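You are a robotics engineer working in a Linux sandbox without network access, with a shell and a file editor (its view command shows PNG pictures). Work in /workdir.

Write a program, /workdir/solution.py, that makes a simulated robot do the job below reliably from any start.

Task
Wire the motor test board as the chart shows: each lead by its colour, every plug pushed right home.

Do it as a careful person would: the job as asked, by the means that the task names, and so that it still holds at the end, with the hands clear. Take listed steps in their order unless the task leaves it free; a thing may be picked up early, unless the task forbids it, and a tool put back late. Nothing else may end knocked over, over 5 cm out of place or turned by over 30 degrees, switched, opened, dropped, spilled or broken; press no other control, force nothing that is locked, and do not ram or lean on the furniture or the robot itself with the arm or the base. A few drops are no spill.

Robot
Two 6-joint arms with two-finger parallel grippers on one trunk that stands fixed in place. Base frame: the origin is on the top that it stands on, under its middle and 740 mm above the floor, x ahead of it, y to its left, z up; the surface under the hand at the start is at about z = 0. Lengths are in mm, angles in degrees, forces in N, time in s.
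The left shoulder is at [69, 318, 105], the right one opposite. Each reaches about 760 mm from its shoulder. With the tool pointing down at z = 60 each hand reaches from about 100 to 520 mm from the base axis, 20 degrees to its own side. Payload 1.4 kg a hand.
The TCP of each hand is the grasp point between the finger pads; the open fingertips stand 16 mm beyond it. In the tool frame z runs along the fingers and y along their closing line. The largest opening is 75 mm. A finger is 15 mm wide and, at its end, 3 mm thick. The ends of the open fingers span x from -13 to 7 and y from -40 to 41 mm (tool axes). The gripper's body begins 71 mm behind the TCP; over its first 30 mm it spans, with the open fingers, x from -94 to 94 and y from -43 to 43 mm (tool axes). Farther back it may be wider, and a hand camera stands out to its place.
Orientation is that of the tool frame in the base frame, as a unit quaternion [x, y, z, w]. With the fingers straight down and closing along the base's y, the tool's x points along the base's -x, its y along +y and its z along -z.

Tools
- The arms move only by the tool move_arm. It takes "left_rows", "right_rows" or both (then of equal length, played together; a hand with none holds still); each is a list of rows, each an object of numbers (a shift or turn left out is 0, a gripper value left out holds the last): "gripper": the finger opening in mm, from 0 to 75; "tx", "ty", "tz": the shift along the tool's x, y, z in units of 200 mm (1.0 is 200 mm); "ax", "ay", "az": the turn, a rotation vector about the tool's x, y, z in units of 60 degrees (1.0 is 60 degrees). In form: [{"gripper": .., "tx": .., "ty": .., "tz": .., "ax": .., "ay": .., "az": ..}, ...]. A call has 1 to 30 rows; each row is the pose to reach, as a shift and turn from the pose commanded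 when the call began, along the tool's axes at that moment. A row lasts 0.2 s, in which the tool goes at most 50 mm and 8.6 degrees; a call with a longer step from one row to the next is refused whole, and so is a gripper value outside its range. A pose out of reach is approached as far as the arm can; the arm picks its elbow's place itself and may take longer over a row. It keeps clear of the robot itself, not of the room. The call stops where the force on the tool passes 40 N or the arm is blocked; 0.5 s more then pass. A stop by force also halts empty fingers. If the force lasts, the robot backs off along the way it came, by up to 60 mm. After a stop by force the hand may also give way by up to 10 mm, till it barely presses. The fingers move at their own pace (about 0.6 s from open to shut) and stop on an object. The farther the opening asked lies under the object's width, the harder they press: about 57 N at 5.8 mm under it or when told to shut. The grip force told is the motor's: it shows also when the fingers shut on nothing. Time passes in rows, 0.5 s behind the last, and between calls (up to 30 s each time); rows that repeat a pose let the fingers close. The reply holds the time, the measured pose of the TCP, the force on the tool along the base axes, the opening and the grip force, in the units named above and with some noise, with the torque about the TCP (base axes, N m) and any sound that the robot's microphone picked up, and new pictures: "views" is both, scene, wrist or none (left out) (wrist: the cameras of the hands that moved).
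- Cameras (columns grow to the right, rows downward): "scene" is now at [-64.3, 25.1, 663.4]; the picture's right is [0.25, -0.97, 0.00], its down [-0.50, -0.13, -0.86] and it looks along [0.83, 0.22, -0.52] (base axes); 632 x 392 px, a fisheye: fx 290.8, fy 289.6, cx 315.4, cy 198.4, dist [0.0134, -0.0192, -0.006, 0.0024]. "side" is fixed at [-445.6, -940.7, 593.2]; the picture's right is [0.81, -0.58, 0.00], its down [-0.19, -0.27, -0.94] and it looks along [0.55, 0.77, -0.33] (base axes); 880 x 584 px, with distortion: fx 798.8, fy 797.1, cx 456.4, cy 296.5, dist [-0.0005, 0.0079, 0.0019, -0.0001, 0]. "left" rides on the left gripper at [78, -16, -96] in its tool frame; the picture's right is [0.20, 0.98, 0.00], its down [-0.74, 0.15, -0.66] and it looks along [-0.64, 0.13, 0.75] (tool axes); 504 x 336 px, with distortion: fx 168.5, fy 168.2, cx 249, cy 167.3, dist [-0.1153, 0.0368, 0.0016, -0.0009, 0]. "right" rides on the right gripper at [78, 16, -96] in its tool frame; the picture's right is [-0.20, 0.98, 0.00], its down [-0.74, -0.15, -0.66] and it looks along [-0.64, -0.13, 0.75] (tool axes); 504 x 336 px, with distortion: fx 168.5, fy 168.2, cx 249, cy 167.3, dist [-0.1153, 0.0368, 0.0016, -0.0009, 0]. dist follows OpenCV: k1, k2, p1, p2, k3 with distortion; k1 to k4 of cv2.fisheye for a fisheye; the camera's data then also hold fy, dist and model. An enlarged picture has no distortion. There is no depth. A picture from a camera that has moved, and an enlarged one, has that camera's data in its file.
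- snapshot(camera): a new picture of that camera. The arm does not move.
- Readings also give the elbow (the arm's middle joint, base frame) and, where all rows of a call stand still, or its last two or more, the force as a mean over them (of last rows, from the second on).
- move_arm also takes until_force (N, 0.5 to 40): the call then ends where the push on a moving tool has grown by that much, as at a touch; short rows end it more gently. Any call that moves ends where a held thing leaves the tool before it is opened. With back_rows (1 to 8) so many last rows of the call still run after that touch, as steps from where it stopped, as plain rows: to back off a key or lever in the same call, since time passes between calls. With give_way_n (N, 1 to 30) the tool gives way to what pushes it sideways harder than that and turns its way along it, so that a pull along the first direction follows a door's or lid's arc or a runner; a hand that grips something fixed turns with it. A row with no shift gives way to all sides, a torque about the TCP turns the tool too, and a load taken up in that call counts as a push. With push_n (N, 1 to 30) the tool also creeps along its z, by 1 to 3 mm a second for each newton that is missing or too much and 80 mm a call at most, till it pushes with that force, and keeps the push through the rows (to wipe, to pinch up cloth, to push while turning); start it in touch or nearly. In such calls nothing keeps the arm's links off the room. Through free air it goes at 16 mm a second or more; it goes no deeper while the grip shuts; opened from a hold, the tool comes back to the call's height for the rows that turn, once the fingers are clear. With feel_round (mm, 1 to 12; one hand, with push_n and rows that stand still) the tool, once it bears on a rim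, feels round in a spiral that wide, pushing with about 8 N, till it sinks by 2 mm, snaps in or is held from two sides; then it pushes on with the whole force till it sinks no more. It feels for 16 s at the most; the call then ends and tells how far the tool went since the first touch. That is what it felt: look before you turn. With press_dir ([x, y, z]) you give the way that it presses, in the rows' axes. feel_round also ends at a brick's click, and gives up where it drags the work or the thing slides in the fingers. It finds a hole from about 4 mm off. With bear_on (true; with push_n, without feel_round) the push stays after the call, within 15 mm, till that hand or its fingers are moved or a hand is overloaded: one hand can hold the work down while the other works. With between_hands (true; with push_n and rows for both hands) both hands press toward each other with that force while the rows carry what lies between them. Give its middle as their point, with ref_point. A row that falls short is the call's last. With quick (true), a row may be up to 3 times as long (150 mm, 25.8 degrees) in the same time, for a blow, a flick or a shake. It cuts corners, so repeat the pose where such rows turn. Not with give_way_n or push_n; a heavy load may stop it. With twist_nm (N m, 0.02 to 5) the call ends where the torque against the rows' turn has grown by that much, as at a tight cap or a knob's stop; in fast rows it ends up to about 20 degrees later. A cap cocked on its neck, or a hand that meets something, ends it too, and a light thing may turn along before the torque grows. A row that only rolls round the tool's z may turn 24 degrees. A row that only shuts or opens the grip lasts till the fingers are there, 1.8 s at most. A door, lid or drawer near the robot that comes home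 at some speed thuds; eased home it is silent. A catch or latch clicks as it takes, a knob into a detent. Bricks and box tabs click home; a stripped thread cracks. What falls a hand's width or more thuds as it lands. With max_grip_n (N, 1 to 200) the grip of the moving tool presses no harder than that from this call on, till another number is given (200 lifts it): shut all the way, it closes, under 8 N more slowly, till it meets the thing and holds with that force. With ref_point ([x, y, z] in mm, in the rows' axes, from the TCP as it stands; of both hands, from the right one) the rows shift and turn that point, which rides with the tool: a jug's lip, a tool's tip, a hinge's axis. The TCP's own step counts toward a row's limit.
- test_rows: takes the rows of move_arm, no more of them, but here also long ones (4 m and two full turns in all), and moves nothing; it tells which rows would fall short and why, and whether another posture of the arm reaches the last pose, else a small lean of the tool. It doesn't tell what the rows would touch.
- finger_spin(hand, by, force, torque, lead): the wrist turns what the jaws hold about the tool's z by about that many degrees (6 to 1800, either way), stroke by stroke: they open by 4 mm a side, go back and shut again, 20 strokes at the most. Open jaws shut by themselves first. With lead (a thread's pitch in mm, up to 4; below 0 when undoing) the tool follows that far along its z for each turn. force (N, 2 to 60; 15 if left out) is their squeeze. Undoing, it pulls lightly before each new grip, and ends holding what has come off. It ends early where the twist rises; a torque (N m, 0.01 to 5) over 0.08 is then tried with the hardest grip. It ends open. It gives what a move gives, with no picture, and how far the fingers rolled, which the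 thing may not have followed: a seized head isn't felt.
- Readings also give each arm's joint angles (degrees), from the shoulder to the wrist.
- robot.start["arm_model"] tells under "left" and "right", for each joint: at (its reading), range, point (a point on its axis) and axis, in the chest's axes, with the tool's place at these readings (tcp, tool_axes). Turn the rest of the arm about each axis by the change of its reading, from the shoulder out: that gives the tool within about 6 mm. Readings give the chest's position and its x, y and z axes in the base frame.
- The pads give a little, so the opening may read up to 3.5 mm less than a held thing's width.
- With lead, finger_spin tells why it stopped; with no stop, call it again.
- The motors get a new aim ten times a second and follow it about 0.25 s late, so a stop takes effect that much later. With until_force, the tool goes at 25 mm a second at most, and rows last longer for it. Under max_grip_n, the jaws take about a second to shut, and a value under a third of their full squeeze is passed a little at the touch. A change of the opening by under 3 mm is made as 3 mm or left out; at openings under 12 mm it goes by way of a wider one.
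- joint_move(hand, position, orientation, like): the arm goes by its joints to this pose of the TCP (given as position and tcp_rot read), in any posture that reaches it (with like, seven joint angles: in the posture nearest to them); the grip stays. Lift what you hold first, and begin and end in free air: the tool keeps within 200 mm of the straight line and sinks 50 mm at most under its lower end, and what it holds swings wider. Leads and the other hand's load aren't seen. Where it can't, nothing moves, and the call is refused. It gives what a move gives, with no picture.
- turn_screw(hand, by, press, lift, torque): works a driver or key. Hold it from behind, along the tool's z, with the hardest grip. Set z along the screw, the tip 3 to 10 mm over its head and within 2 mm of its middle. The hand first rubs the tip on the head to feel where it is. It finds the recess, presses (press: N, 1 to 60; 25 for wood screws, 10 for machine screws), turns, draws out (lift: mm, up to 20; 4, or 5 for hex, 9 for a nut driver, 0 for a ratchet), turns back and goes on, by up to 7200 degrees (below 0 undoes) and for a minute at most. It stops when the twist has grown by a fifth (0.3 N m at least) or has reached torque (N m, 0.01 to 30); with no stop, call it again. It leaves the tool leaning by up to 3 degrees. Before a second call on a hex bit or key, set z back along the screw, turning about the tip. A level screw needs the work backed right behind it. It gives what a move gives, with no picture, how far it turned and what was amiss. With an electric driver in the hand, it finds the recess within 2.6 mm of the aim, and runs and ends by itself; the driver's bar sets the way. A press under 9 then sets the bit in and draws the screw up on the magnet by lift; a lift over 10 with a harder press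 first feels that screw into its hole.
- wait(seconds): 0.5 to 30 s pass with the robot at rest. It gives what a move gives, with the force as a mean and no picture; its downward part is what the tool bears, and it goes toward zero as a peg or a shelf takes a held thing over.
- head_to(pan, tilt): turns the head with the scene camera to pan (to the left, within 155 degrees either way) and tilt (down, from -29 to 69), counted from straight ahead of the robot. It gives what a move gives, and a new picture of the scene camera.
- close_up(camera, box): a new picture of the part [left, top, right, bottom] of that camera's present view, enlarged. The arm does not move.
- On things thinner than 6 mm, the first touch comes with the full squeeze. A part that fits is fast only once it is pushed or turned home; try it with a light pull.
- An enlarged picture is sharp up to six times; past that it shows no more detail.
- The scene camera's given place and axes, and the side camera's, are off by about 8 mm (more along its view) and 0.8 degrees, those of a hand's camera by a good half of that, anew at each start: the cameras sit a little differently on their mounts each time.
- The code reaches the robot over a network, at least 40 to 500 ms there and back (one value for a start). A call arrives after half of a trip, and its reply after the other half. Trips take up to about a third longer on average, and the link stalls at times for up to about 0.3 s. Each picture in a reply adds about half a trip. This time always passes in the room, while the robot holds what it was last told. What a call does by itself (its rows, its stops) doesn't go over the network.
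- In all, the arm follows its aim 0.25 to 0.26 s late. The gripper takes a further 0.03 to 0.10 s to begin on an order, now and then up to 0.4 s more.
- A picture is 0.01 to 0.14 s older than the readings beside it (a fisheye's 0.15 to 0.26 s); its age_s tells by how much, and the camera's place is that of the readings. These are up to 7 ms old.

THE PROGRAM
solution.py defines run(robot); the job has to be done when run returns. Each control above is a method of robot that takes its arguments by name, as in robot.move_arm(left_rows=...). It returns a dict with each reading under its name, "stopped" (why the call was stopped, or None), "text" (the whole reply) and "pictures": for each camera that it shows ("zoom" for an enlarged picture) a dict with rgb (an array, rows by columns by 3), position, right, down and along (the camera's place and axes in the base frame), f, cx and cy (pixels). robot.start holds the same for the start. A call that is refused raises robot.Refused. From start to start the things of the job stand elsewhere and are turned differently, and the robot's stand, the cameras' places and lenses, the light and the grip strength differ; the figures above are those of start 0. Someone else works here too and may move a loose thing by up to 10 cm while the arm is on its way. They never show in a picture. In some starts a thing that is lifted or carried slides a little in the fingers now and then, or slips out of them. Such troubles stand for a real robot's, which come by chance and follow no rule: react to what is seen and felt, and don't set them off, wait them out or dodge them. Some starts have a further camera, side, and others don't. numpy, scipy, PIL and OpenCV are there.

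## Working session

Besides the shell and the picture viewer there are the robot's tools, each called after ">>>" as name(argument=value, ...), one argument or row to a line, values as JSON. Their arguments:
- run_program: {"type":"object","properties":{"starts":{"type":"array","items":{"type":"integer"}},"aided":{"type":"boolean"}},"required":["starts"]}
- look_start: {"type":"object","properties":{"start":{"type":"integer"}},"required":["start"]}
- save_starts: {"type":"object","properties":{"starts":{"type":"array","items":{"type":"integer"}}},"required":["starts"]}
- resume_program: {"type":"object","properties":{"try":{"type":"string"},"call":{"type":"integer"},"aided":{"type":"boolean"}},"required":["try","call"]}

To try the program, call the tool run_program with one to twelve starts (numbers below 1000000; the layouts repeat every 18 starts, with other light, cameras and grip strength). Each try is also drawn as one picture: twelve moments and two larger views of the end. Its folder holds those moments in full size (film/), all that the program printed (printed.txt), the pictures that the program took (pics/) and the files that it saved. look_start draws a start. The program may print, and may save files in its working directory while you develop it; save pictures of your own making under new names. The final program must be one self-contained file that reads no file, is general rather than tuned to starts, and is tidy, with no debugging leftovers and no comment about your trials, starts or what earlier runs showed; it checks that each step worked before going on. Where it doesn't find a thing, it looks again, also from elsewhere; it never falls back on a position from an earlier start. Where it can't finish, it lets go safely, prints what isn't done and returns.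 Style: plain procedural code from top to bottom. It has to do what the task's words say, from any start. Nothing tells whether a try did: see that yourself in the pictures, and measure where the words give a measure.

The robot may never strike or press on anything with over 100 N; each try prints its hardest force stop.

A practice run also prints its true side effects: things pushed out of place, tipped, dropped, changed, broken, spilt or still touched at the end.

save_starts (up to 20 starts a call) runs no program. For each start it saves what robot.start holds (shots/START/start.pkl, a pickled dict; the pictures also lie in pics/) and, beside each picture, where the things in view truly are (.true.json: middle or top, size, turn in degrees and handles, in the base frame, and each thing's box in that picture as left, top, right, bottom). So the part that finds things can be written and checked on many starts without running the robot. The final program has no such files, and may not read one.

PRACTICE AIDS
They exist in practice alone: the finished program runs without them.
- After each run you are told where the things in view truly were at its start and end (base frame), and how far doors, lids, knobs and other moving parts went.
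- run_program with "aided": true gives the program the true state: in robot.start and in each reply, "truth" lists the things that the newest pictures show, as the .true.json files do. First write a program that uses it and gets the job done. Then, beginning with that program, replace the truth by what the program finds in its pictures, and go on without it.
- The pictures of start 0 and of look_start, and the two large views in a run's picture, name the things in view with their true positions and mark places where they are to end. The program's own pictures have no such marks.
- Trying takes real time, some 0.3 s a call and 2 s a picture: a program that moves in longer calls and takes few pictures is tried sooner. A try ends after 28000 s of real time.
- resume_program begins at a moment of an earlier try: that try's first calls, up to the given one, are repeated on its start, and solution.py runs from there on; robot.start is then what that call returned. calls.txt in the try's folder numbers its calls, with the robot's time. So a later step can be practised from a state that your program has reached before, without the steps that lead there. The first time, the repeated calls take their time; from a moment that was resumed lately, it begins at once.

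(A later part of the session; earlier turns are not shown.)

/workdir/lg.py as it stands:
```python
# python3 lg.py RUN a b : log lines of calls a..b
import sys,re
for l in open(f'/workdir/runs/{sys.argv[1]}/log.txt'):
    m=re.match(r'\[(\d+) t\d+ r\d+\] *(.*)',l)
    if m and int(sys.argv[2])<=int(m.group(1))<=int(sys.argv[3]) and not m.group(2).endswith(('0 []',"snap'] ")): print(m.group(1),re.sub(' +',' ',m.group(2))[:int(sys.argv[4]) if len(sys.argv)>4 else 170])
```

```bash
cd /workdir && python3 lg.py 058_start49 155 305 210 | grep -v "see 180\|free\|would fall"; python3 lg.py 058_start59 107 260 210 | grep -v "free\|would fall\|push\|down"; H=260 python3 show.py 058_start49:h163,d232,d300 058_start59:b156,h175,b217,h235
```

```text
155 == black ['POWER'] 1
163 ste 55 [([-191, -248, 5], -154, 81, 0.7), ([-188, -250, 27], -156, 70, 0.36)] T [([-186, -255, 6], 90)]
163 plan left 46 28 [ 49. -17. 143. 48. 63. 111.]
167 >> ['stopped in row 1 (left hand): the force on the tool passed its limit at 40 N (the readings are from after the stop); the commanded pose is now the measured one'] ['take_plug', 'pick', 'set_grip']
167 anchor left [ 0.3 1.6 1. -0.2 2.6 0.7]
168 !! black lead: stopped in row 1 (left hand): the force on the tool passed its limit at 40 N (the readings are from after the stop); the commanded pose is now the measured one
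175 == black ['POWER'] 2
183 ste 55 [([-180, -267, 7], -145, 89, 0.79)] T [([-175, -274, 6], 90)]
183 plan left 5 28 [ 49. 2. 128. 56. 62. 87.]
190 shut 10.5 [-0.9 0.1 2.7]
191 picked left [-2.1 0. 12.8] 63 10.5
195 held [-1.6 0.3 12.9] 66.4 exp 62.9 0.47 10.5 [([-69, -111, 44], 1), ([-39, -105, 61], 44)]
197 held [-1.5 0.2 12.6] 66.2 exp 62.9 0.58 10.5 [([-69, -111, 44], 1), ([-40, -104, 81], 44)]
208 swung at [ -56 -100 21] 2 19,21,-0.4,11.2 18,25,1.6,11.2 14,27,2.4,11.2 9,28,2.6,11.5 6,31,2.2,11.5
209 held [-2.9 1.1 9.8] 21.4 exp 24.0 0.44 10.5 [([-70, -111, 44], 2), ([-41, -104, 65], 16)]
211 held [-2. 0.2 12.3] 38.0 exp 24.0 0.58 10.5 [([-70, -111, 44], 2), ([-41, -104, 85], 16)]
221 swung at [ -56 -100 21] 2 9,29,0.1,11.2 6,31,1.7,11.2 3,32,2.4,11.2 -2,32,2.7,11.0
222 held [-2.6 0.5 11. ] 18.0 exp 24.0 0.46 10.0 [([-70, -111, 44], 3), ([-45, -105, 65], 8)]
224 held [-1.9 0.8 12.4] 12.6 exp 24.0 0.5 10.0 [([-70, -111, 44], 3), ([-44, -105, 86], 9)]
226 held [-2. 0.8 12.3] 12.9 exp 24.0 0.54 10.0 [([-70, -111, 44], 3), ([-44, -105, 106], 9)]
232 held [-1.9 0.8 12.3] 12.7 exp 12.9 0.46 9.8 [([-70, -111, 44], 3), ([1, 8, 53], 13)]
232 touch az 2 hinge [-2.7 1. 13.6] socket off [-1.9 -1.5] 0.57
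235 down [-1.1 0.1 -0.3]
238 down [-0.1 0.5 -0.5]
242 down [ 0.1 0.9 -0.3]
247 down [-0.1 -0.2 -0. ]
254 down [-0.9 0.9 -0.4]
259 held [ 0.1 0.4 14.8] 25.7 exp 12.9 0.45 9.8 [([-70, -111, 44], 2), ([3, -13, 53], 13)]
264 held [-0.2 0.4 14.9] 26.4 exp 12.9 0.42 9.8 [([-70, -111, 44], 2), ([2, 8, 53], 14)]
264 !! black lead: the pin does not come to rest beside its socket
269 put down [ -31 -247 6]
273 == black ['POWER'] 3
279 ste 170 [([-30, -203, 12], 117, 65, 0.88), ([-41, -119, 54], -68, 57, 0.32)] T [([-70, -111, 44], 2), ([-27, -204, 6], 86)]
285 ste 55 [([-30, -199, 7], 133, 95, 0.77)] T [([-27, -204, 6], 86)]
285 plan left 2 28 [49. 25. 90. 78. 90. -9.]
292 shut 10.0 [-2. 0.4 2.2]
293 picked left [-2.2 0. 12.3] 82 10.0
297 held [-2.3 0.1 12.1] 98.4 exp 81.6 0.39 10.0 [([-70, -111, 44], 2), ([-41, -105, 56], 60)]
299 held [ 4.1 1.6 12.8] 82.2 exp 81.6 0.44 10.0 [([-70, -111, 44], 2), ([-40, -105, 77], 59)]
301 held [ 4.5 1.3 12.8] 84.5 exp 81.6 0.54 10.0 [([-70, -111, 44], 2), ([-40, -105, 99], 59)]
301 !! black lead: the plug has slipped in the fingers
107 laid [-222 -96 30]
111 held [ 1.8 -0.1 13.1] 94.3 exp 97.8 0.65 9.6 [([-260, -197, 49], 90), ([-90, -155, 54], 57)]
126 swung at [ -90 -138 21] -85 24,19,-0.4,10.8 22,23,1.7,10.8 20,25,2.2,10.8 18,26,2.9,10.8 15,27,3.3,10.8 5,27,2.0,10.8 -2,31,1.5,10.8
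127 held [ 1. -0.3 12.1] 22.5 exp 24.0 0.64 9.6 [([-260, -195, 52], 90), ([-90, -147, 61], 1)]
133 held [ 0.8 -0.3 12.4] 22.7 exp 22.5 0.62 9.6 [([-254, -191, 52], 90), ([-76, -119, 53], 2)]
133 touch az -49 hinge [-1.7 0.2 18.1] socket off [ 0.8 -0.3] 0.64
156 == black ['POWER'] 1
160 see 360 [([-225, -199, 6], 168, 0.45)]
165 see 360 [([-225, -199, 6], 168, 0.44)]
173 ste 170 [] T [([-252, -190, 52], 90), ([-71, -106, 44], 0)]
178 shut 10.0 [-0.5 0.1 -0.6]
182 >> ['heard: pop'] ['next_plug', 'take_plug', 'pull_out', 'draw_out']
183 pulled left FUSE OUT 9.1/0 8.5/-8 7.8/-11 6.5/-12
185 laid [37 -5 30]
189 held [-2.6 -0. 3.8] 24.2 exp 25.0 0.55 10.0 [([70, 23, 17], 88), ([-53, -62, 67], 3)]
196 held [-2.6 -0. 3.8] 24.3 exp 24.2 0.58 10.0 [([68, -4, 21], 70), ([-73, -117, 53], 2)]
196 touch az -29 hinge [-3.7 0.2 6. ] socket off [1.6 0.2] 0.63
217 == black ['POWER'] 1
221 see 360 [([-64, -107, 39], 13, 0.41)]
232 ste 170 [([44, -82, 35], -111, 85, 0.32)] T [([68, -4, 21], 70), ([-71, -106, 44], 1)]
237 shut 10.4 [-0.1 -1.1 -0.2]
241 >> ['heard: pop'] ['next_plug', 'take_plug', 'pull_out', 'draw_out']
242 pulled left FUSE OUT 8.6/2 8.2/-8 7.9/-11 6.5/-11
244 laid [-144 -240 30]
248 held [-1.7 0.3 5.4] 22.6 exp 25.0 0.46 10.4 [([-204, -289, 6], 90), ([-89, -138, 68], 3)]
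250 held [-1.8 0.2 5.3] 23.4 exp 25.0 0.49 10.4 [([-201, -287, 6], 90), ([-88, -139, 87], 3)]
252 held [-1.7 0.2 5.2] 23.3 exp 25.0 0.5 10.4 [([-190, -280, 7], 87), ([-87, -141, 109], 3)]
259 held [-1.8 0.1 5.2] 23.3 exp 23.3 0.53 10.4 [([-167, -270, 6], 90), ([-76, -118, 53], 2)]
259 touch az -29 hinge [-2.1 0.2 5.9] socket off [ 2.4 -0.4] 0.63
```

View /workdir/v/a.png

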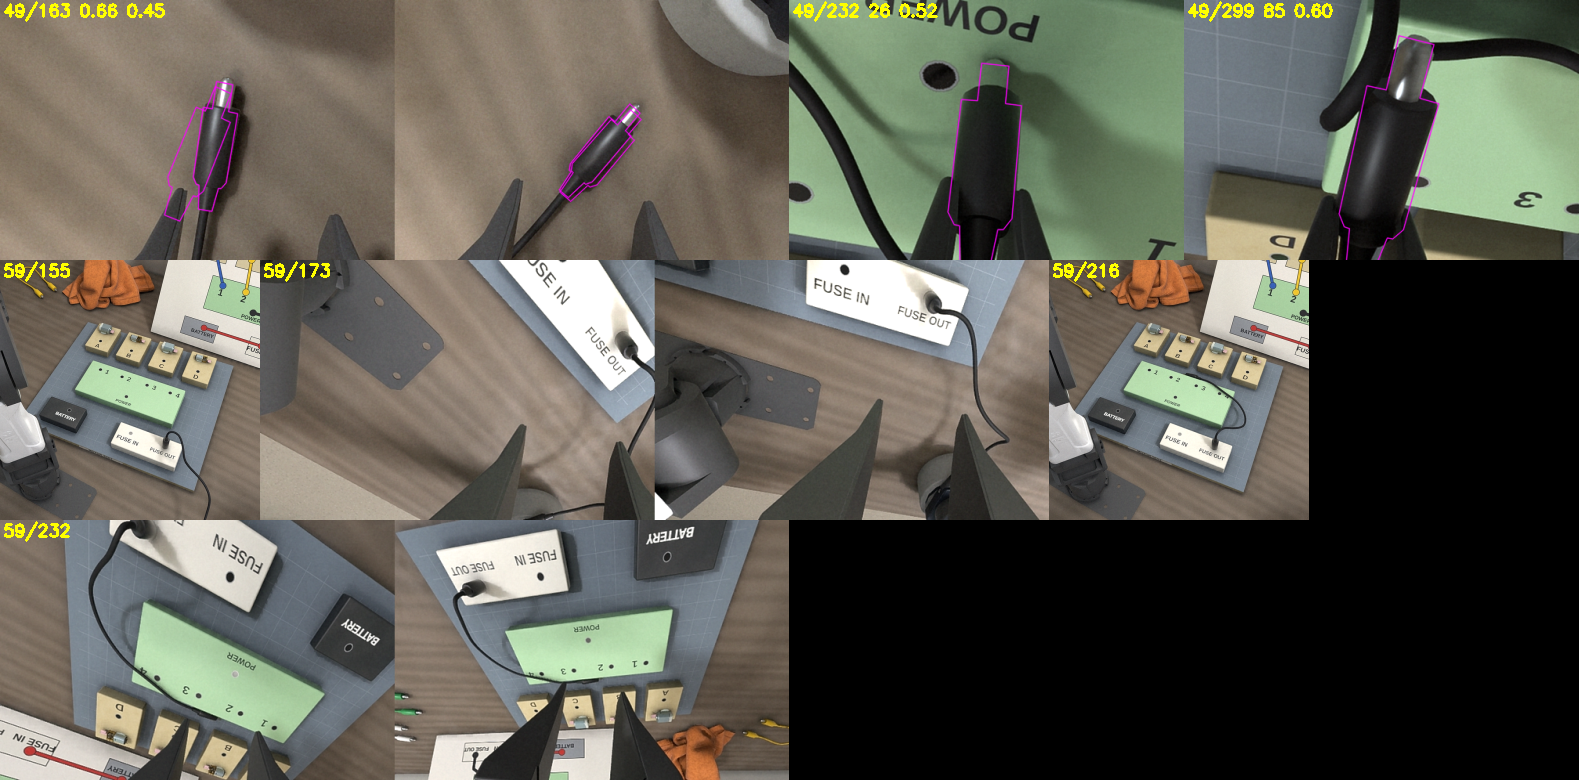

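```bash
cd /workdir && wc -l src/*.py && cat src/p1_head.py && cat src/p2_arm.py
```

```text
   141 src/p1_head.py
   228 src/p2_arm.py
   346 src/p3_cam.py
   495 src/p4_see.py
   567 src/p5_job.py
   250 src/p9_run.py
  2027 total
"""Wire the motor test board as its chart shows.

The robot finds the board, reads the chart and calibrates its arms and cameras
on the sockets. Then, plug by plug, it picks the plug off the table, swings it
upright between the fingers against the side of a block, aims the pin with the
hand's camera and pushes until the plug snaps home.

Lengths are in mm and angles in degrees. A pose is (position, rotation matrix).
A plug is (middle, unit vector toward its pin). All state lives in the dict `job`.
"""
import contextlib
import itertools

import cv2
import numpy as np
from scipy import ndimage
from scipy.optimize import least_squares
from scipy.spatial.transform import Rotation

# The board, in its own frame: origin under POWER, x toward the motors.
SOCKETS = {
    "A": (116, 114), "B": (116, 38), "C": (116, -38), "D": (116, -114),
    "1": (42, 78), "2": (42, 28), "3": (42, -28), "4": (42, -78), "POWER": (0, 0),
    "BATTERY": (-72, 90), "FUSE IN": (-72, -40), "FUSE OUT": (-72, -108),
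}
PATTERN = np.array(list(SOCKETS.values()), float)
TOP = 30.0
# Boxes are (x from, x to, y from, y to, height).
PLATE = (-123, 177, -180, 180, 12)
BLOCKS = [(-25, 59, -104, 104, TOP), (-104, -56, 60, 140, TOP), (-104, -56, -138, -14, TOP)]
MOTORS = [box for y in (114, 38, -38, -114)
          for box in ((90, 166, y - 28, y + 28, TOP), (135, 165, y - 22, y + 20, 50))]
DRIVER_GREEN = np.array([0.83, 1.0, 0.79])
TABLE_WARMTH = 0.26  # log(red / blue) of the table's wood
# The chart draws the board to scale; these are its sheet's corners in that drawing.
SHEET = np.array([[213, 210], [213, -210], [-126, -210], [-126, 210]], float)

# A plug's outline: distance from its middle toward the pin, and radius there.
PLUG_ALONG = np.array([-22.5, -13.5, -13.4, -11.0, 13.5, 13.6, 22.5])
PLUG_RADIUS = np.array([2.5, 3.5, 4.5, 5.9, 5.9, 2.75, 2.75])
PIN_END, SHOULDER, HEEL, BODY_RADIUS, PIN_RADIUS = 22.5, 13.5, -11.0, 5.9, 2.75
HOME_DEPTH = 7.7  # the least that a pin which is right home seems to sink, going by the arm's readings
SWING_ARM = PIN_END - PIN_RADIUS - HEEL
HANG_OUT, HANG_DOWN = 55.0, 215.0  # where a lead's other end hangs from the hand that holds one plug
CARRY_HEIGHT, STRAIGHT_HEIGHT = 330.0, 255.0
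SLACK_LEAD = 195.0  # up to this distance between its plugs, a lead does not pull
HUES = {"red": 2, "yellow": 47, "green": 135, "blue": 222}
# How far a plug's hue may be off, and the saturations from which it begins to count and counts fully.
TINTS = {"red": (16, 0.4, 0.57), "yellow": (17, 0.56, 0.67), "green": (35, 0.3, 0.47), "blue": (25, 0.38, 0.55)}

# The arms.
HANDS = ("left", "right")
ARM_BASE = {"left": np.array([60.0, 300, 105]), "right": np.array([60.0, -300, 105])}
MIRROR = {"left": -1, "right": 1}
SHOULDER_OUT, UPPER_ARM, FOREARM, WRIST, ELBOW_BEND = 20.0, 264.0, 252.25, 74.0, 13.76
WRIST_TO_TCP = np.array([44.0, 0, 166.3])
JOINT_MIN = np.array([-148.0, -88, 37, -88, 2, -118])
JOINT_MAX = np.array([173.0, 118, 175, 88, 178, 118])
COMMAND_RANGE = (JOINT_MIN - [0, 0, 5, 0, 0, 0], JOINT_MAX)
JOINT_STEP = np.array([5.0, 5, 6, 7, 7, 7])
STIFFNESS = np.radians([80, 80, 80, 12, 12, 12])  # N m per degree
FRICTION = np.array([0.25, 0.65, 0.7, 0.6, 0.5, 0.35])  # degrees that a joint trails its command
MOST_LOAD = np.array([2.0, 1.5, 2, 10, 6, 6])  # degrees that a joint may be left behind while the tool is led on
SAG = np.array([0, 0.07, 0.07, 0.5, 1.0, 0])  # degrees per N m that the readings miss
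LINK_MASS = np.array([1.47, 0.98, 0.47, 0.4, 0.7])
NEAREST = 205.0  # a raised hand keeps this far from its arm's base
STANCES = ((50, 215), (-35, 380), (10, 400))  # where a hand waits: degrees to its own side, and reach
UP = np.array([0.0, 0, 1])
PAD = np.array([0.0, 0, 10])  # where the fingers press on a plug's heel, in the tool's frame
LIGHT_GRIP = 1.5  # N; lets a plug swing between the pads
HELD_ANGLE = 20.0  # held at this angle to the fingers, a plug points about straight away from the wrist


class Trouble(Exception):
    """A step did not work; the text says how."""


# ---------------------------------------------------------------- geometry

def unit(v):
    v = np.asarray(v, float)
    return v / np.maximum(np.linalg.norm(v, axis=-1, keepdims=True), 1e-9)


def length(v):
    return np.linalg.norm(v, axis=-1)


def turn(vector):
    """Rotation matrix of a rotation vector in degrees."""
    return cv2.Rodrigues(np.radians(np.asarray(vector, float)))[0]


def turn_between(first, second):
    """Rotation vector, in the first frame's axes, that takes it to the second."""
    return np.degrees(cv2.Rodrigues(first.T @ second)[0].ravel())


def heading(v):
    return np.degrees(np.arctan2(v[1], v[0]))


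def direction(azimuth, elevation=0.0):
    a, e = np.broadcast_arrays(np.radians(azimuth), np.radians(elevation))
    return np.stack([np.cos(a) * np.cos(e), np.sin(a) * np.cos(e), np.sin(e)], -1)


def wrap(angle):
    return (angle + 180) % 360 - 180


def at_height(points, z):
    xy = np.asarray(points, float)[..., :2]
    return np.concatenate([xy, np.full_like(xy[..., :1], z)], -1)


def circle(count):
    return direction(np.arange(count) * 360 / count)[:, :2]


def ramp(value, zero, one):
    return np.clip((value - zero) / (one - zero), 0, 1)


def tool_rotation(azimuth, tilt):
    """Fingers down, swung by tilt toward azimuth; the camera is on the opposite side."""
    return turn([0, 0, azimuth]) @ turn([0, 180 - tilt, 0])


def from_board(board, points):
    return np.asarray(points, float) @ turn([0, 0, board[2]]).T + at_height(board, 0)


def to_board(board, points):
    return (np.asarray(points, float) - at_height(board, 0)) @ turn([0, 0, board[2]])


def socket_place(board, name):
    return from_board(board, at_height(SOCKETS[name], TOP))


# ---------------------------------------------------------------- arm model

def chain(hand, joints):
    """Each joint's axis and a point on it, and the tool's pose."""
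    mirror = MIRROR[hand]
    swing = turn([0, 0, mirror * joints[0]])
    pitches = np.cumsum(joints[1:4]) - [0, ELBOW_BEND, 0]
    points = [ARM_BASE[hand], ARM_BASE[hand] + SHOULDER_OUT * swing[:, 0]]
    for link, pitch in zip((UPPER_ARM, FOREARM, WRIST), np.radians(pitches)):
        points.append(points[-1] + link * (np.sin(pitch) * swing[:, 0] + np.cos(pitch) * UP))
    wrist = swing @ turn([0, pitches[2], 0])
    tool = wrist @ turn([mirror * (joints[4] - 90), 0, 0]) @ turn([0, 0, mirror * joints[5]])
    axes = [mirror * UP, *[swing[:, 1]] * 3, mirror * wrist[:, 0], mirror * tool[:, 2]]
    return np.array(axes), np.array(points + points[-1:]), (points[-1] + tool @ WRIST_TO_TCP, tool)


def pose_of(hand, joints):
    return chain(hand, joints)[2]


def joints_of(hand, pose):
    """Inverse of pose_of; beyond the arm's reach the elbow comes out straight."""
    mirror = MIRROR[hand]
    wrist = pose[0] - pose[1] @ WRIST_TO_TCP - ARM_BASE[hand]
    tool = turn([0, 0, -heading(wrist)]) @ pose[1]
    pitch = np.arctan2(tool[0, 2], tool[2, 2]) % (2 * np.pi)
    out = np.hypot(wrist[0], wrist[1]) - SHOULDER_OUT - WRIST * np.sin(pitch)
    rise = wrist[2] - WRIST * np.cos(pitch)
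    cosine = (out ** 2 + rise ** 2 - UPPER_ARM ** 2 - FOREARM ** 2) / (2 * UPPER_ARM * FOREARM)
    elbow = np.arccos(min(1.0, max(-1.0, cosine)))
    shoulder = np.arctan2(out, rise) - np.arctan2(FOREARM * np.sin(elbow), UPPER_ARM + FOREARM * np.cos(elbow))
    joints = [mirror * np.arctan2(wrist[1], wrist[0]), shoulder, elbow, pitch - shoulder - elbow,
              mirror * np.arctan2(-tool[1, 2], np.hypot(tool[1, 0], tool[1, 1])),
              mirror * np.arctan2(tool[1, 0], tool[1, 1])]
    return np.degrees(joints) + [0, 0, ELBOW_BEND, -ELBOW_BEND, 90, 0]


def levers(hand, joints, point):
    """How far a point that rides with the tool moves per radian of each joint (6 by 3)."""
    axes, pivots, _ = chain(hand, joints)
    return np.cross(axes, point - pivots)


def droop(hand, joints):
    """How far the arm's weight bends each joint beyond its reading."""
    axes, pivots, (_, tool) = chain(hand, joints)
    centres = np.vstack([(pivots[1:5] + pivots[2:6]) / 2, pivots[5] + tool @ [10, 0, 80]])
    moments = np.array([LINK_MASS[max(j - 1, 0):] @ (centres[max(j - 1, 0):] - pivots[j]) for j in range(6)])
    return SAG * 9.81e-3 * (axes[:, 1] * moments[:, 0] - axes[:, 0] * moments[:, 1])


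def read_pose(job, hand):
    reply = job["reply"]
    return np.array(reply[hand + "_position"], float), Rotation.from_quat(reply[hand + "_tcp_rot"]).as_matrix()


def read_joints(job, hand):
    return joints_of(hand, read_pose(job, hand))


def true_pose(job, hand, joints=None):
    """Where the tool really is when the motors stand at these angles (default: now)."""
    joints = read_joints(job, hand) if joints is None else joints
    position, rotation = pose_of(hand, joints + job["offset"][hand] + droop(hand, joints))
    return position + job["shift"][hand], rotation


def motor_angles(job, hand, pose):
    joints = joints_of(hand, (pose[0] - job["shift"][hand], pose[1]))
    return joints - job["offset"][hand] - droop(hand, joints)


def reach_of(hand, place):
    return length((place - ARM_BASE[hand])[:2])


def other_hand(hand):
    return HANDS[hand == "left"]


def slack(job, hand, pose):
    """Degrees left to the nearest joint limit at a pose; below 0 it is out of reach."""
    joints = joints_of(hand, (pose[0] - job["shift"][hand], pose[1]))
    motors = joints - job["offset"][hand]
    return min((motors - JOINT_MIN).min(), (JOINT_MAX - motors).min(), joints[2] - JOINT_MIN[2])


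# ---------------------------------------------------------------- moving

def call(job, control, **arguments):
    """Use a control of the robot, and keep count of the plugs that are heard to snap in and to pop out."""
    try:
        reply = getattr(job["robot"], control)(**arguments)
    except job["robot"].Refused as refusal:
        raise Trouble(f"{control} was refused: {refusal}") from None
    if "left_position" in reply:
        job["reply"] = reply
    for line in reply["text"].splitlines():
        if line.startswith("heard"):
            job["snapped"] += line.count("snap") - line.count("pop")
    return reply


def anchor(job, hand):
    """Command the arm by its joints to stay where it is; afterwards the command is known exactly."""
    joints = job["command"][hand] = read_joints(job, hand)
    position, rotation = pose_of(hand, joints)
    with contextlib.suppress(Trouble):
        call(job, "joint_move", hand=hand, position=position.tolist(),
             orientation=Rotation.from_matrix(rotation).as_quat().tolist(), like=np.insert(joints, 2, 0).tolist())


def settle(job, hand):
    """Let the arm come to rest in free air and see that it stands where it was told to."""
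    call(job, "wait", seconds=0.5)
    if (np.abs(job["command"][hand] - read_joints(job, hand)) > 1.5 * FRICTION + 0.5).any():
        anchor(job, hand)


def as_rows(job, hand, path):
    """The rows that take the present command through a list of motor angles."""
    origin, axes = pose_of(hand, job["command"][hand])
    poses = [pose_of(hand, joints) for joints in path]
    rows = [np.r_[(position - origin) @ axes / 200, turn_between(axes, rotation) / 60] for position, rotation in poses]
    return [dict(zip(("tx", "ty", "tz", "ax", "ay", "az"), row.tolist())) for row in rows]


def would_obey(job, hand, aim):
    """Whether the robot would take a command in full; it cuts one short that leads into its own body."""
    rows = as_rows(job, hand, np.linspace(job["command"][hand], np.clip(aim, *COMMAND_RANGE), 7)[1:])
    short_rows = call(job, "test_rows", **{hand + "_rows": rows})["text"].partition("(")[0]
    return str(len(rows)) not in short_rows


def drive(job, hand, aims, step=40.0, grip=None, **options):
    """Command a list of motor angles in turn, in rows of at most step mm."""
    path = [job["command"][hand]]
    for aim in aims:
        for count in itertools.count(1):
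            between = np.linspace(path[-1], np.clip(aim, *COMMAND_RANGE), count + 1)
            poses = [pose_of(hand, joints) for joints in between]
            if all(length(b[0] - a[0]) <= step and length(turn_between(a[1], b[1])) <= 8.3
                   for a, b in zip(poses, poses[1:])):
                break
        path += list(between[1:])
    for first in range(1, len(path), 30):
        rows = as_rows(job, hand, path[first:first + 30])
        job["command"][hand] = path[first + len(rows) - 1]
        if grip is not None:
            rows[0]["gripper"] = float(grip)
        reply = call(job, "move_arm", **{hand + "_rows": rows}, **options)
        if reply["stopped"]:
            anchor(job, hand)
            raise Trouble(reply["stopped"])


def move(job, hand, poses, **options):
    """Take the real tool through poses, leading each joint by what its friction holds back."""
    last, aims = read_joints(job, hand), []
    for pose in poses:
        joints = motor_angles(job, hand, pose)
        aims.append(joints + FRICTION * np.clip((joints - last) / 0.15, -1, 1))
        last = joints
    drive(job, hand, aims, **options)
    if np.abs(job["command"][hand] - read_joints(job, hand)).max() > 12:
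        anchor(job, hand)
        raise Trouble("the arm does not follow")


def line(start, end, step=25.0):
    """Poses along the straight way from one pose (left out) to another."""
    spin = turn_between(start[1], end[1])
    count = int(max(length(end[0] - start[0]) / step, length(spin) / 7)) + 1
    return [(start[0] + part * (end[0] - start[0]), start[1] @ turn(part * spin))
            for part in np.arange(1, count + 1) / count]


def slide(job, hand, pose, step=25.0, **options):
    move(job, hand, line(true_pose(job, hand), pose, step), **options)


def press_on(job, hand, pose):
    """Step toward a pose against a resistance, keeping up the load that each joint bears already."""
    joints, aim = read_joints(job, hand), motor_angles(job, hand, pose)
    lead = job["command"][hand] - joints
    load = np.clip(lead - np.clip(lead, -FRICTION, FRICTION), -MOST_LOAD, MOST_LOAD)
    drive(job, hand, [aim + load + FRICTION * np.clip((aim - joints) / 0.15, -1, 1)], step=12)


def tool_point(pose, point):
    return pose[0] + pose[1] @ point


def pushing(hand, joints, point, force):
    """The command that makes a point of the tool push with a force while the motors stand at these angles."""
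    return joints + levers(hand, joints, tool_point(pose_of(hand, joints), point)) @ force / 1000 / STIFFNESS


def come_down(job, hand, point, target, tolerance, beyond):
    """Aim a point of the tool at a target with the wrist, then lower it there from the shoulder."""
    for tries_left in range(7, -1, -1):
        joints, command = read_joints(job, hand), job["command"][hand].copy()
        arms = np.radians(levers(hand, joints, tool_point(pose_of(hand, joints), point))[[1, 3, 4]])
        change = np.linalg.solve(arms.T, target - tool_point(true_pose(job, hand), point))
        misses = np.abs(change[1:]) * length(arms[1:])
        if misses.max() < tolerance or not tries_left:
            break
        for joint, angle, miss in zip((3, 4), change[1:], misses):
            if miss >= tolerance:
                lead = max(FRICTION[joint], np.sign(angle) * (command[joint] - joints[joint]))
                command[joint] = joints[joint] + np.clip(angle + np.sign(angle) * lead, -5, 5)
        drive(job, hand, [command])
    joints[1] += change[0] + FRICTION[1] + min(beyond / length(arms[0]), beyond / 5)
    drive(job, hand, [joints], step=8)


def relax(job, hand):
    drive(job, hand, [read_joints(job, hand)])


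def set_grip(job, hand, opening, force=200):
    drive(job, hand, [job["command"][hand]], grip=opening, max_grip_n=force)


def opening(job, hand):
    return job["reply"][hand + "_opening"]
```

```bash
cd /workdir && sed -n 1,420p src/p5_job.py
```

```text
# ---------------------------------------------------------------- picking

def grasp_pose(job, plug, tilt, roll=0, twist=0, along=HEEL):
    """The tool's pose with its pads on a loose plug and its tips as low as the plug's underside."""
    azimuth = heading(plug[1]) + 180 + twist
    rotation = turn(roll * direction(azimuth)) @ tool_rotation(azimuth, tilt)
    grip = plug[0] + along * plug[1]
    corners = grip + (list(itertools.product((-3, 5), (-4, 4), (16,))) - PAD) @ rotation.T
    floor = np.clip(ground(job, corners).max(), grip[2] - BODY_RADIUS, grip[2] - 3)
    return grip - rotation @ PAD + (floor - corners[:, 2].min()) * UP, rotation


def as_held(pose, plug):
    """A plug in the tool's frame, once the fingers have shut on it at a pose."""
    way = unit(plug[1] @ pose[1] * [1, 0, 1])
    return (plug[0] + HEEL * plug[1] - pose[0]) @ pose[1] * [1, 0, 1] - HEEL * way, way


def backed_off(pose, distance):
    return pose[0] + distance * unit(UP - pose[1][:, 2]), pose[1]


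def can_stand(job, hand, pose, gap):
    """Whether the tool can come down to a pose."""
    above = backed_off(pose, 45)
    # A tool that leans to one side lands on its lower finger and sinks as it shuts.
    landed = (pose[0] + (gap / 2 - 2) * abs(pose[1][2, 1]) * UP, pose[1])
    return (slack(job, hand, pose) > 3 and slack(job, hand, above) > 1
            and clear(job, hand, landed, gap, 10) and clear(job, hand, above, gap + 12, 10))


def grasp_choices(job, hand, plug):
    """(cost, pose, room between the fingers) of the grasps within reach.

    From a cost of 200 on, a grasp is only good for moving the plug.
    """
    def failures(rotation):
        return sum(180 if length(turn_between(rotation, failed)) < 20 else 110
                   for place, failed in job["failed grasps"] if length(plug[0] - place) < 12)

    lying = hinge(plug)[2] < ground(job, hinge(plug)) + 11
    for tilt, roll, twist in itertools.product(range(-25, 46, 7), (0, 9, -9, 18, -18, 28, -28), range(0, 360, 15)):
        first = grasp_pose(job, plug, tilt, roll, twist)
        skew = np.degrees(np.arcsin(min(abs(plug[1] @ first[1][:, 1]), 1)))
        if skew > 46 or slack(job, hand, first) < 2:
            continue
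        awkward = roll ** 2 / (3 if lying else 12) + 1.5 * skew + failures(first[1])
        held = as_held(first, plug)
        costs = [(200 + abs(tilt) + abs(along) + 3 * max(HEEL - along, 0),
                  grasp_pose(job, plug, tilt, roll, twist, along)) for along in (-7, 4, 12, -18, -27)]
        if 10 < held_angle(held) < 100 and skew < 31 and swings_safely(held):
            costs.append((0.8 * abs(tilt + 11) + 0.4 * (held_angle(held) - 80), first))
        for (cost, pose), (gap, risk) in itertools.product(costs, ((28, 0), (22, 20), (16, 100), (9, 250))):
            yield awkward + cost + risk, pose, gap
    # Alongside a ledge, a plug can still be nipped by fingers that lean far away from it.
    for tilt, roll, twist, skew in itertools.product((0, 12, -12, 24), (35, -35), (0, 180), (0, 15, -15)):
        rotation = grasp_pose(job, plug, tilt, roll, twist + skew)[1]
        yield 255 + 2 * abs(tilt) + abs(skew) + failures(rotation), (plug[0] - 15 * rotation[:, 2], rotation), 16


def plan_grasp(job, hand, plug, like=None):
    """The best of a hand's grasp choices that has room; rather one that is like a given pose."""
    def rank(choice):
        return choice[0] + (length(turn_between(like[1], choice[1][1])) if like else 0)

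    for cost, pose, gap in sorted(grasp_choices(job, hand, plug), key=rank):
        if can_stand(job, hand, pose, gap):
            return cost, pose, gap
    return np.inf, None, None


def holds_plug(job, hand):
    return 7.5 < opening(job, hand) < 12


def holds_lead(job, hand, widest=12):
    return 0.45 < opening(job, hand) < widest


def pick(job, hand, colour, plug):
    """Take up a loose plug; returns the plug in the tool's frame."""
    _, pose, gap = plan_grasp(job, hand, plug)
    for _ in range(4):
        if pose is None:
            raise Trouble("the plug is out of reach")
        planned = pose
        found = look_closely(job, hand, colour, backed_off(pose, 45), plug[0], 55)
        if not found:
            job["mistaken"].append(plug[0])
            raise Trouble("the plug is not where it seemed to be")
        plug, _ = min(found, key=lambda other: length(other[0][0] - plug[0]) - 150 * other[1])
        _, pose, gap = plan_grasp(job, hand, plug, planned)
        if pose and length(pose[0] - planned[0]) < 20 and length(turn_between(pose[1], planned[1])) < 22:
            break
    else:
        raise Trouble("the plug does not show clearly")
    # Beside another plug the fingers open so little that one of them wedges in between.
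    crowded = sum(length(other[0] - tool_point(pose, PAD)) < 26 for other, _ in found) > 1
    slide(job, hand, (pose[0] + 22 * UP, pose[1]), 15, grip=16 if crowded else np.clip(gap - 2, 18, 24))
    come_down(job, hand, PAD, tool_point(pose, PAD), 1.3, 4)
    # A finger that has landed on something may get past it with the jaws nearly shut.
    if tool_point(true_pose(job, hand), PAD)[2] > tool_point(pose, PAD)[2] + 1.6 and not crowded:
        relax(job, hand)
        set_grip(job, hand, 14)
        come_down(job, hand, PAD, tool_point(pose, PAD), 2.5, 4)
    if tool_point(true_pose(job, hand), PAD)[2] < tool_point(pose, PAD)[2] + 11:
        set_grip(job, hand, 0)
    if not holds_lead(job, hand):
        job["failed grasps"].append((plug[0], pose[1]))
        raise Trouble("the fingers did not close on the plug alone")
    job["held"] = as_held(true_pose(job, hand), plug)
    position, rotation = backed_off(pose, 45)
    for name in filled_sockets(job, colour):
        job["tether"] = socket_place(job["board"], name) + 45 * UP
        position = position + 0.08 * at_height(job["tether"] - position, 0)
    slide(job, hand, (position, rotation), 15)
    return job["held"]


def let_go(job, hand):
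    """Open the fingers a little and draw them off."""
    relax(job, hand)
    set_grip(job, hand, 26)
    job["tether"] = None
    slide(job, hand, backed_off(true_pose(job, hand), 55), 15)


# ---------------------------------------------------------------- standing a plug up

def held_angle(held):
    return np.degrees(np.arctan2(held[1][0], held[1][2]))


def hinge(held):
    """The point that a held plug turns about between the pads."""
    return held[0] + HEEL * held[1]


def held_at(point, angle):
    way = turn([0, angle, 0]) @ UP
    return point - HEEL * way, way


def look_at_held(job, hand, held):
    """An enlarged picture of the held plug's front end, as a view in the tool's frame."""
    pose = true_pose(job, hand)
    return in_frame(look_from_hand(job, hand, ball(tool_point(pose, held[0] + SHOULDER * held[1]), 20)), pose)


def held_image(view, colour, held):
    """The three colours of a close picture of a held plug, and its tint."""
    light, body = cv2.GaussianBlur(np.log(view["rgb"] + 15), (0, 0), 1.2), tint(view, colour, held[0])[..., 0]
    if colour == "black":  # a pin in the shade is as neutral as the body, but not as dark
        body *= ramp(light[..., 1] - np.percentile(light[..., 1], 2), 0.65, 0.35)
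    return np.dstack([light, body])


def front_score(view, image, middles, ways):
    """How well the edges and the tint in an image fit the shoulders and pins of plugs."""
    rays = unit(middles + SHOULDER * ways - view["place"])
    sides = unit(np.cross(ways, rays))[:, None]
    forward = np.cross(rays[:, None], sides)
    away = (ways * rays).sum(-1)[:, None, None]
    squash = np.abs(away) + 0.02
    # A probe lies on a circle round the plug: (along the plug, radius, angle from straight ahead).
    probes = [(SHOULDER - 0.1, BODY_RADIUS - 0.1, angle) for angle in (12, 34, 46, 58)]
    probes += [(11, BODY_RADIUS, 90), (19.5, PIN_RADIUS, 90), (20.7, PIN_RADIUS, 90)]
    probes += [(PIN_END, 1.75, angle) for angle in (5, 18, 32, 45)]
    along, radius, angle = np.array([(a, r, side * b) for a, r, b in probes for side in (-1, 1)]).T[..., None]
    sine, cosine = np.sin(np.radians(angle)), np.cos(np.radians(angle))
    points = middles[:, None] + along * ways[:, None] + radius * (sine * sides + squash * cosine * forward)
    # A pin that points toward the camera hides the middle of the shoulder and shows its own foot.
    points[:, :2] += np.minimum(away, 0) * 8.2 * forward
    normals = 0.2 * unit(squash * sine * sides + cosine * forward)
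    steps = sample(image, to_pixel(view, points - normals)) - sample(image, to_pixel(view, points + normals))
    edges = length(steps[..., :3])
    inside, outside = (sample(image, to_pixel(view, (points + out * normals)[:, :10]))[..., 3] for out in (-3, 3))
    return (edges / (edges + 0.4)).mean(1) + (inside - outside) @ np.r_[0.05, 0.05, [0.015] * 8]


def fit_held(views, colour, held, slide_spread, angle_spread):
    """The held plug as the pictures show it, given what was expected and how surely; and how clear it is."""
    images = [held_image(view, colour, held) for view in views]

    def plugs(changes):
        along, across, aside, angle = changes.T[..., None]
        ways = direction(0, 90 - held_angle(held) - angle[:, 0])
        return hinge(held) + (along - HEEL) * ways + across * np.cross([0, 1, 0], ways) + aside * [0, 1, 0], ways

    def score(changes):
        middles, ways = plugs(changes)
        fits = np.mean([front_score(view, image, middles, ways) for view, image in zip(views, images)], 0)
        off_the_pads = np.maximum(hinge((middles, ways)) - [5, 2, 14], 0).sum(1)
        return fits - 0.02 * off_the_pads - 0.015 * np.log1p((changes / [slide_spread, 1, 1, angle_spread]) ** 2).sum(1)

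    angles = np.arange(-9, 112, 3) - held_angle(held)
    grid = np.array(list(itertools.product(np.arange(-16, 16, 0.35), (0,), np.arange(-3, 4) * 0.55, angles)))
    fits = [best_of(score, start, [0.3, 0.5, 0.2, 1.2], 6, 120) for start in grid[score(grid).argsort()[-8:]]]
    best, clearness = max(fits, key=lambda fit: fit[1])
    middles, ways = plugs(best[None])
    return (middles[0], ways[0]), clearness


def swing_pose(held, wall, part):
    """The tool's pose when part (0 to 1) of the swing against a wall is done."""
    spot, normal = wall
    first_tilt = max(HELD_ANGLE, held_angle(held) - 55)
    rotation = tool_rotation(heading(normal), first_tilt + min(part, 1) * (HELD_ANGLE - first_tilt))
    lean = (held_angle(held) - first_tilt) * (1 - part)
    heel = spot + PIN_RADIUS * normal + SWING_ARM * direction(heading(normal), 90 - lean) - lean / 25 * UP
    return heel - rotation @ hinge(held), rotation


def swing(job, hand, held, wall, beyond):
    """Hold the plug lightly and draw its pin against a wall until the plug stands upright."""
    def out(pose):
        return (tool_point(pose, hinge(held)) - wall[0]) @ wall[1] - PIN_RADIUS

    position, rotation = swing_pose(held, wall, 0)
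    start = (position + 6.5 * wall[1], rotation)
    travel(job, hand, (start[0] + 18 * UP, rotation))
    come_down(job, hand, PAD, tool_point(start, PAD), 1.8, 0)
    set_grip(job, hand, 0, LIGHT_GRIP)
    if opening(job, hand) > 12:
        raise Trouble("a cable is pinched together with the plug")
    if opening(job, hand) < 10.9:
        set_grip(job, hand, 0, 1)
    parts = np.linspace(1, 0, 21)
    outs = [out(swing_pose(held, wall, part)) for part in parts]
    for _ in range(13):
        # A plug that wedges the pads apart gives way all at once, so its swing ends early and in short steps.
        left, jerky = out(true_pose(job, hand)), opening(job, hand) > 11.3
        if left < 2.5 + 4 * jerky - beyond:
            break
        ahead = max(left - (3 if jerky and left < 16 else 7), -2 - beyond)
        position, rotation = pose = swing_pose(held, wall, min(np.interp(left, outs, parts) + 0.08, 1))
        press_on(job, hand, (position + (ahead - out(pose)) * wall[1], rotation))
    set_grip(job, hand, 0)
    slide(job, hand, (true_pose(job, hand)[0] + 6 * wall[1] + 24 * UP, rotation), 12)


def firmly_held(job, hand, held):
    x, _, z = hinge(held)
    return holds_plug(job, hand) and -12 < x < 4.5 and -1 < z < 14.5 and 1 < held_angle(held) < 106


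def swings_safely(held):
    """Whether a plug's hinge keeps clear of the pads' edges, above all of the sloping one that it creeps toward."""
    x, _, z = hinge(held)
    return z < 13.7 and z - x < 15.5


def see_held(job, hand, colour, expected):
    """The held plug and the views that show it; in doubt, the hand shows it against other backgrounds too."""
    views = []
    for looks_left in range(2, -1, -1):
        views.append(look_at_held(job, hand, expected))
        held, clearness = fit_held(views, colour, expected, 3, 8)
        if not looks_left or clearness > 0.5 and (len(views) > 1 or length(pin_end(held) - pin_end(expected)) < 7):
            break
        position, rotation = true_pose(job, hand)
        travel(job, hand, true_pose(job, hand, raised(job, hand, (position, rotation), position[2] + 22)))
    job["held"] = held
    if clearness < 0.27 or not firmly_held(job, hand, held):
        raise Trouble("the plug has slipped in the fingers")
    return held, views


def find_wall(job, hand, held, near):
    """A spot on a block's side, near a place, where a hand can swing its plug: (spot, normal)."""
    sides = []
    for x0, x1, y0, y1, _ in BLOCKS:
        sides += [((x, y), azimuth) for x, azimuth in ((x0, 180), (x1, 0)) for y in np.arange(y0 + 14, y1 - 13, 12)]
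        sides += [((x, y), azimuth) for y, azimuth in ((y0, -90), (y1, 90)) for x in np.arange(x0 + 14, x1 - 13, 10)]
    walls = [(from_board(job["board"], at_height(place, TOP - 9)), direction(azimuth + job["board"][2]))
             for place, azimuth in sides]
    for wall in sorted(walls, key=lambda wall: length(wall[0] - near)):
        cable = wall[0] + np.array([[28], [44], [60]]) * wall[1] + 49 * UP
        if ground(job, cable[0]) < TOP and room_around(job, cable).min() > 14 and all(
                can_stand(job, hand, swing_pose(held, wall, part), 24) for part in (0, 0.5, 1)):
            return wall
    return None


def stand_up(job, hand, held, colour, target):
    """Bring the held plug in line with the fingers; returns it, the views that show it so, and its way in.

    This is done on the way from the lead's other end to the target socket, so that a loose end stays where it was laid.
    """
    socket, expected, filled = socket_place(job["board"], target), held, filled_sockets(job, colour)
    ends = [socket_place(job["board"], name) for name in filled] or job["last seen"][colour]
    near = socket + (0.5 if filled else 0.4) * (ends[0] - socket)
    wall = find_wall(job, hand, held, near)
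    rotation = swing_pose(held, wall, 0)[1]
    # A lead is drawn up straight first where its loop would otherwise lean over a socket that is still needed.
    crowded = any(0 < length(socket_place(job["board"], name) - socket) < 60
                  for name in set(SOCKETS) - set(job["seated"]))
    height = 90 if not filled else STRAIGHT_HEIGHT if crowded else None
    travel(job, hand, (at_height(wall[0], TOP + 16) - rotation @ pin_end(held), rotation), height)
    if job["snapped"] < len(job["seated"]):
        raise Trouble("a plug has popped out on the way")
    track_board(job)
    for swings in range(4):
        held, views = see_held(job, hand, colour, expected)
        azimuth = way_in(job, hand, held, target) if held_angle(held) < HELD_ANGLE + 12 + 3 * swings else None
        if azimuth is not None:
            return held, views, azimuth
        wall = find_wall(job, hand, held, near)
        if wall is None or swings == 3 or held_angle(held) < HELD_ANGLE + 4 or not swings_safely(held):
            break
        swing(job, hand, held, wall, 2.5 * swings)
        expected = held_at(hinge(held), HELD_ANGLE + 4)
    raise Trouble("the plug cannot be stood up")


# ---------------------------------------------------------------- plugging in

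def pin_end(plug):
    return plug[0] + PIN_END * plug[1]


def upright_pose(held, azimuth, place):
    """The tool's pose that holds the plug upright with the end of its pin at a place."""
    rotation = tool_rotation(azimuth, held_angle(held))
    return place - rotation @ pin_end(held), rotation


def ways_in(job, hand, held, name):
    """The azimuths at which a hand has room to set its plug into a socket, the handiest first."""
    socket = socket_place(job["board"], name)
    outward = np.clip(heading(socket - ARM_BASE[hand]), -60, 60)
    job = dict(job, seated=set(job["seated"]) - {name})
    for azimuth in outward + np.array([0, 20, -20, 40, -40, 50, -50, 65, -65, 80, -80, 95, -95]):
        if can_stand(job, hand, upright_pose(held, azimuth, socket - 9 * UP), 26):
            yield azimuth


def way_in(job, hand, held, name):
    """An azimuth at which the robot will push a held plug into a socket firmly enough, or None."""
    for force, azimuth in itertools.product((20, 16, 12), ways_in(job, hand, held, name)):
        home = motor_angles(job, hand, upright_pose(held, azimuth, socket_place(job["board"], name) - 9 * UP))
        if would_obey(job, hand, pushing(hand, home, pin_end(held), -force * UP)):
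            return azimuth
    return None


def takers(job, name):
    """The hands that can push a plug into a socket, rather those with reach to spare that do not keep failing."""
    for angles in ((12, 28), (18, 28), (25,)):
        hands = [hand for hand in HANDS
                 if all(list(ways_in(job, hand, held_at(PAD, angle), name)) for angle in angles)]
        if hands:
            break
    hands = [hand for hand in hands if job["failed pushes"].count((hand, name)) < 2] or hands
    return sorted(hands, key=lambda hand: reach_of(hand, socket_place(job["board"], name)))


def sunk(job, hand, held):
    """How far the pin's end is below the sockets' tops."""
    return TOP - tool_point(true_pose(job, hand), pin_end(held))[2]


def touch_and_look(job, hand, held, colour, views, socket, azimuth, side):
    """Rest the pin beside a socket; returns the held plug and the socket's place as they show there."""
    for offset in (10.5 * side, -10.5 * side):
        beside = socket + 2 * direction(azimuth) + offset * direction(azimuth + 90)
        travel(job, hand, upright_pose(held, azimuth, beside + 12 * UP))
        come_down(job, hand, pin_end(held), beside, 2, 7)
        relax(job, hand)
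        close = look_at_held(job, hand, held)
        plug, _ = fit_held([close, *views], colour, held, 2, 3)
        pose = true_pose(job, hand)
        ray = unit(pin_end(plug) - close["place"])
        depth_error = sunk(job, hand, plug) / (pose[1] @ ray)[2]
        if -9.5 < depth_error < 15 and firmly_held(job, hand, plug):
            seen, clearness = socket_near(out_of_frame(close, pose), socket)
            return (plug[0] + depth_error * ray, plug[1]), seen if clearness > 0.3 else socket
    raise Trouble("the pin does not come to rest beside its socket")


def draw_out(job, hand, held):
    """Pull ever harder on a held plug that stands in a socket, and lift it; returns whether it came out."""
    joints, before = read_joints(job, hand), job["snapped"]
    position, rotation = true_pose(job, hand)
    for force in (7, 11, 14, 17, 20, 24):
        drive(job, hand, [pushing(hand, joints, pin_end(held), force * UP)], step=10)
        if job["snapped"] < before or sunk(job, hand, held) < -8:
            slide(job, hand, (position + 40 * UP, rotation), 15)
            return True
    return False


def push_home(job, hand, held, azimuth, place):
    """Push down ever harder on a pin that rests at a place, and again once it snaps in; returns whether it is home."""
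    def push(most):
        with contextlib.suppress(Trouble):
            for aim in (pushing(hand, home, pin_end(held), -less * UP) for less in range(most, 0, -2)):
                if would_obey(job, hand, aim):
                    drive(job, hand, [aim], step=10 if most > 5 else 15)
                    return

    before = job["snapped"]
    home = motor_angles(job, hand, upright_pose(held, azimuth, place - 9 * UP))
    for force in (8, 17, 22, 26, 29):
        push(force)
        if job["snapped"] > before or sunk(job, hand, held) < 3:
            break
    if job["snapped"] > before:
        if force > 20:  # easing off frees a pin that has gone in askew
            push(3)
        push(min(max(force, 22), 26))
    push(3)
    relax(job, hand)
    # Under the hardest pushes a plug slides in the fingers, so that it seems deeper than it is.
    if job["snapped"] > before and sunk(job, hand, held) < job["home depth"] + 0.8 * (force > 22):
        job["home depth"] -= 0.3
        if draw_out(job, hand, held):
            raise Trouble("the plug snapped in but did not go right home")
    return job["snapped"] > before
```

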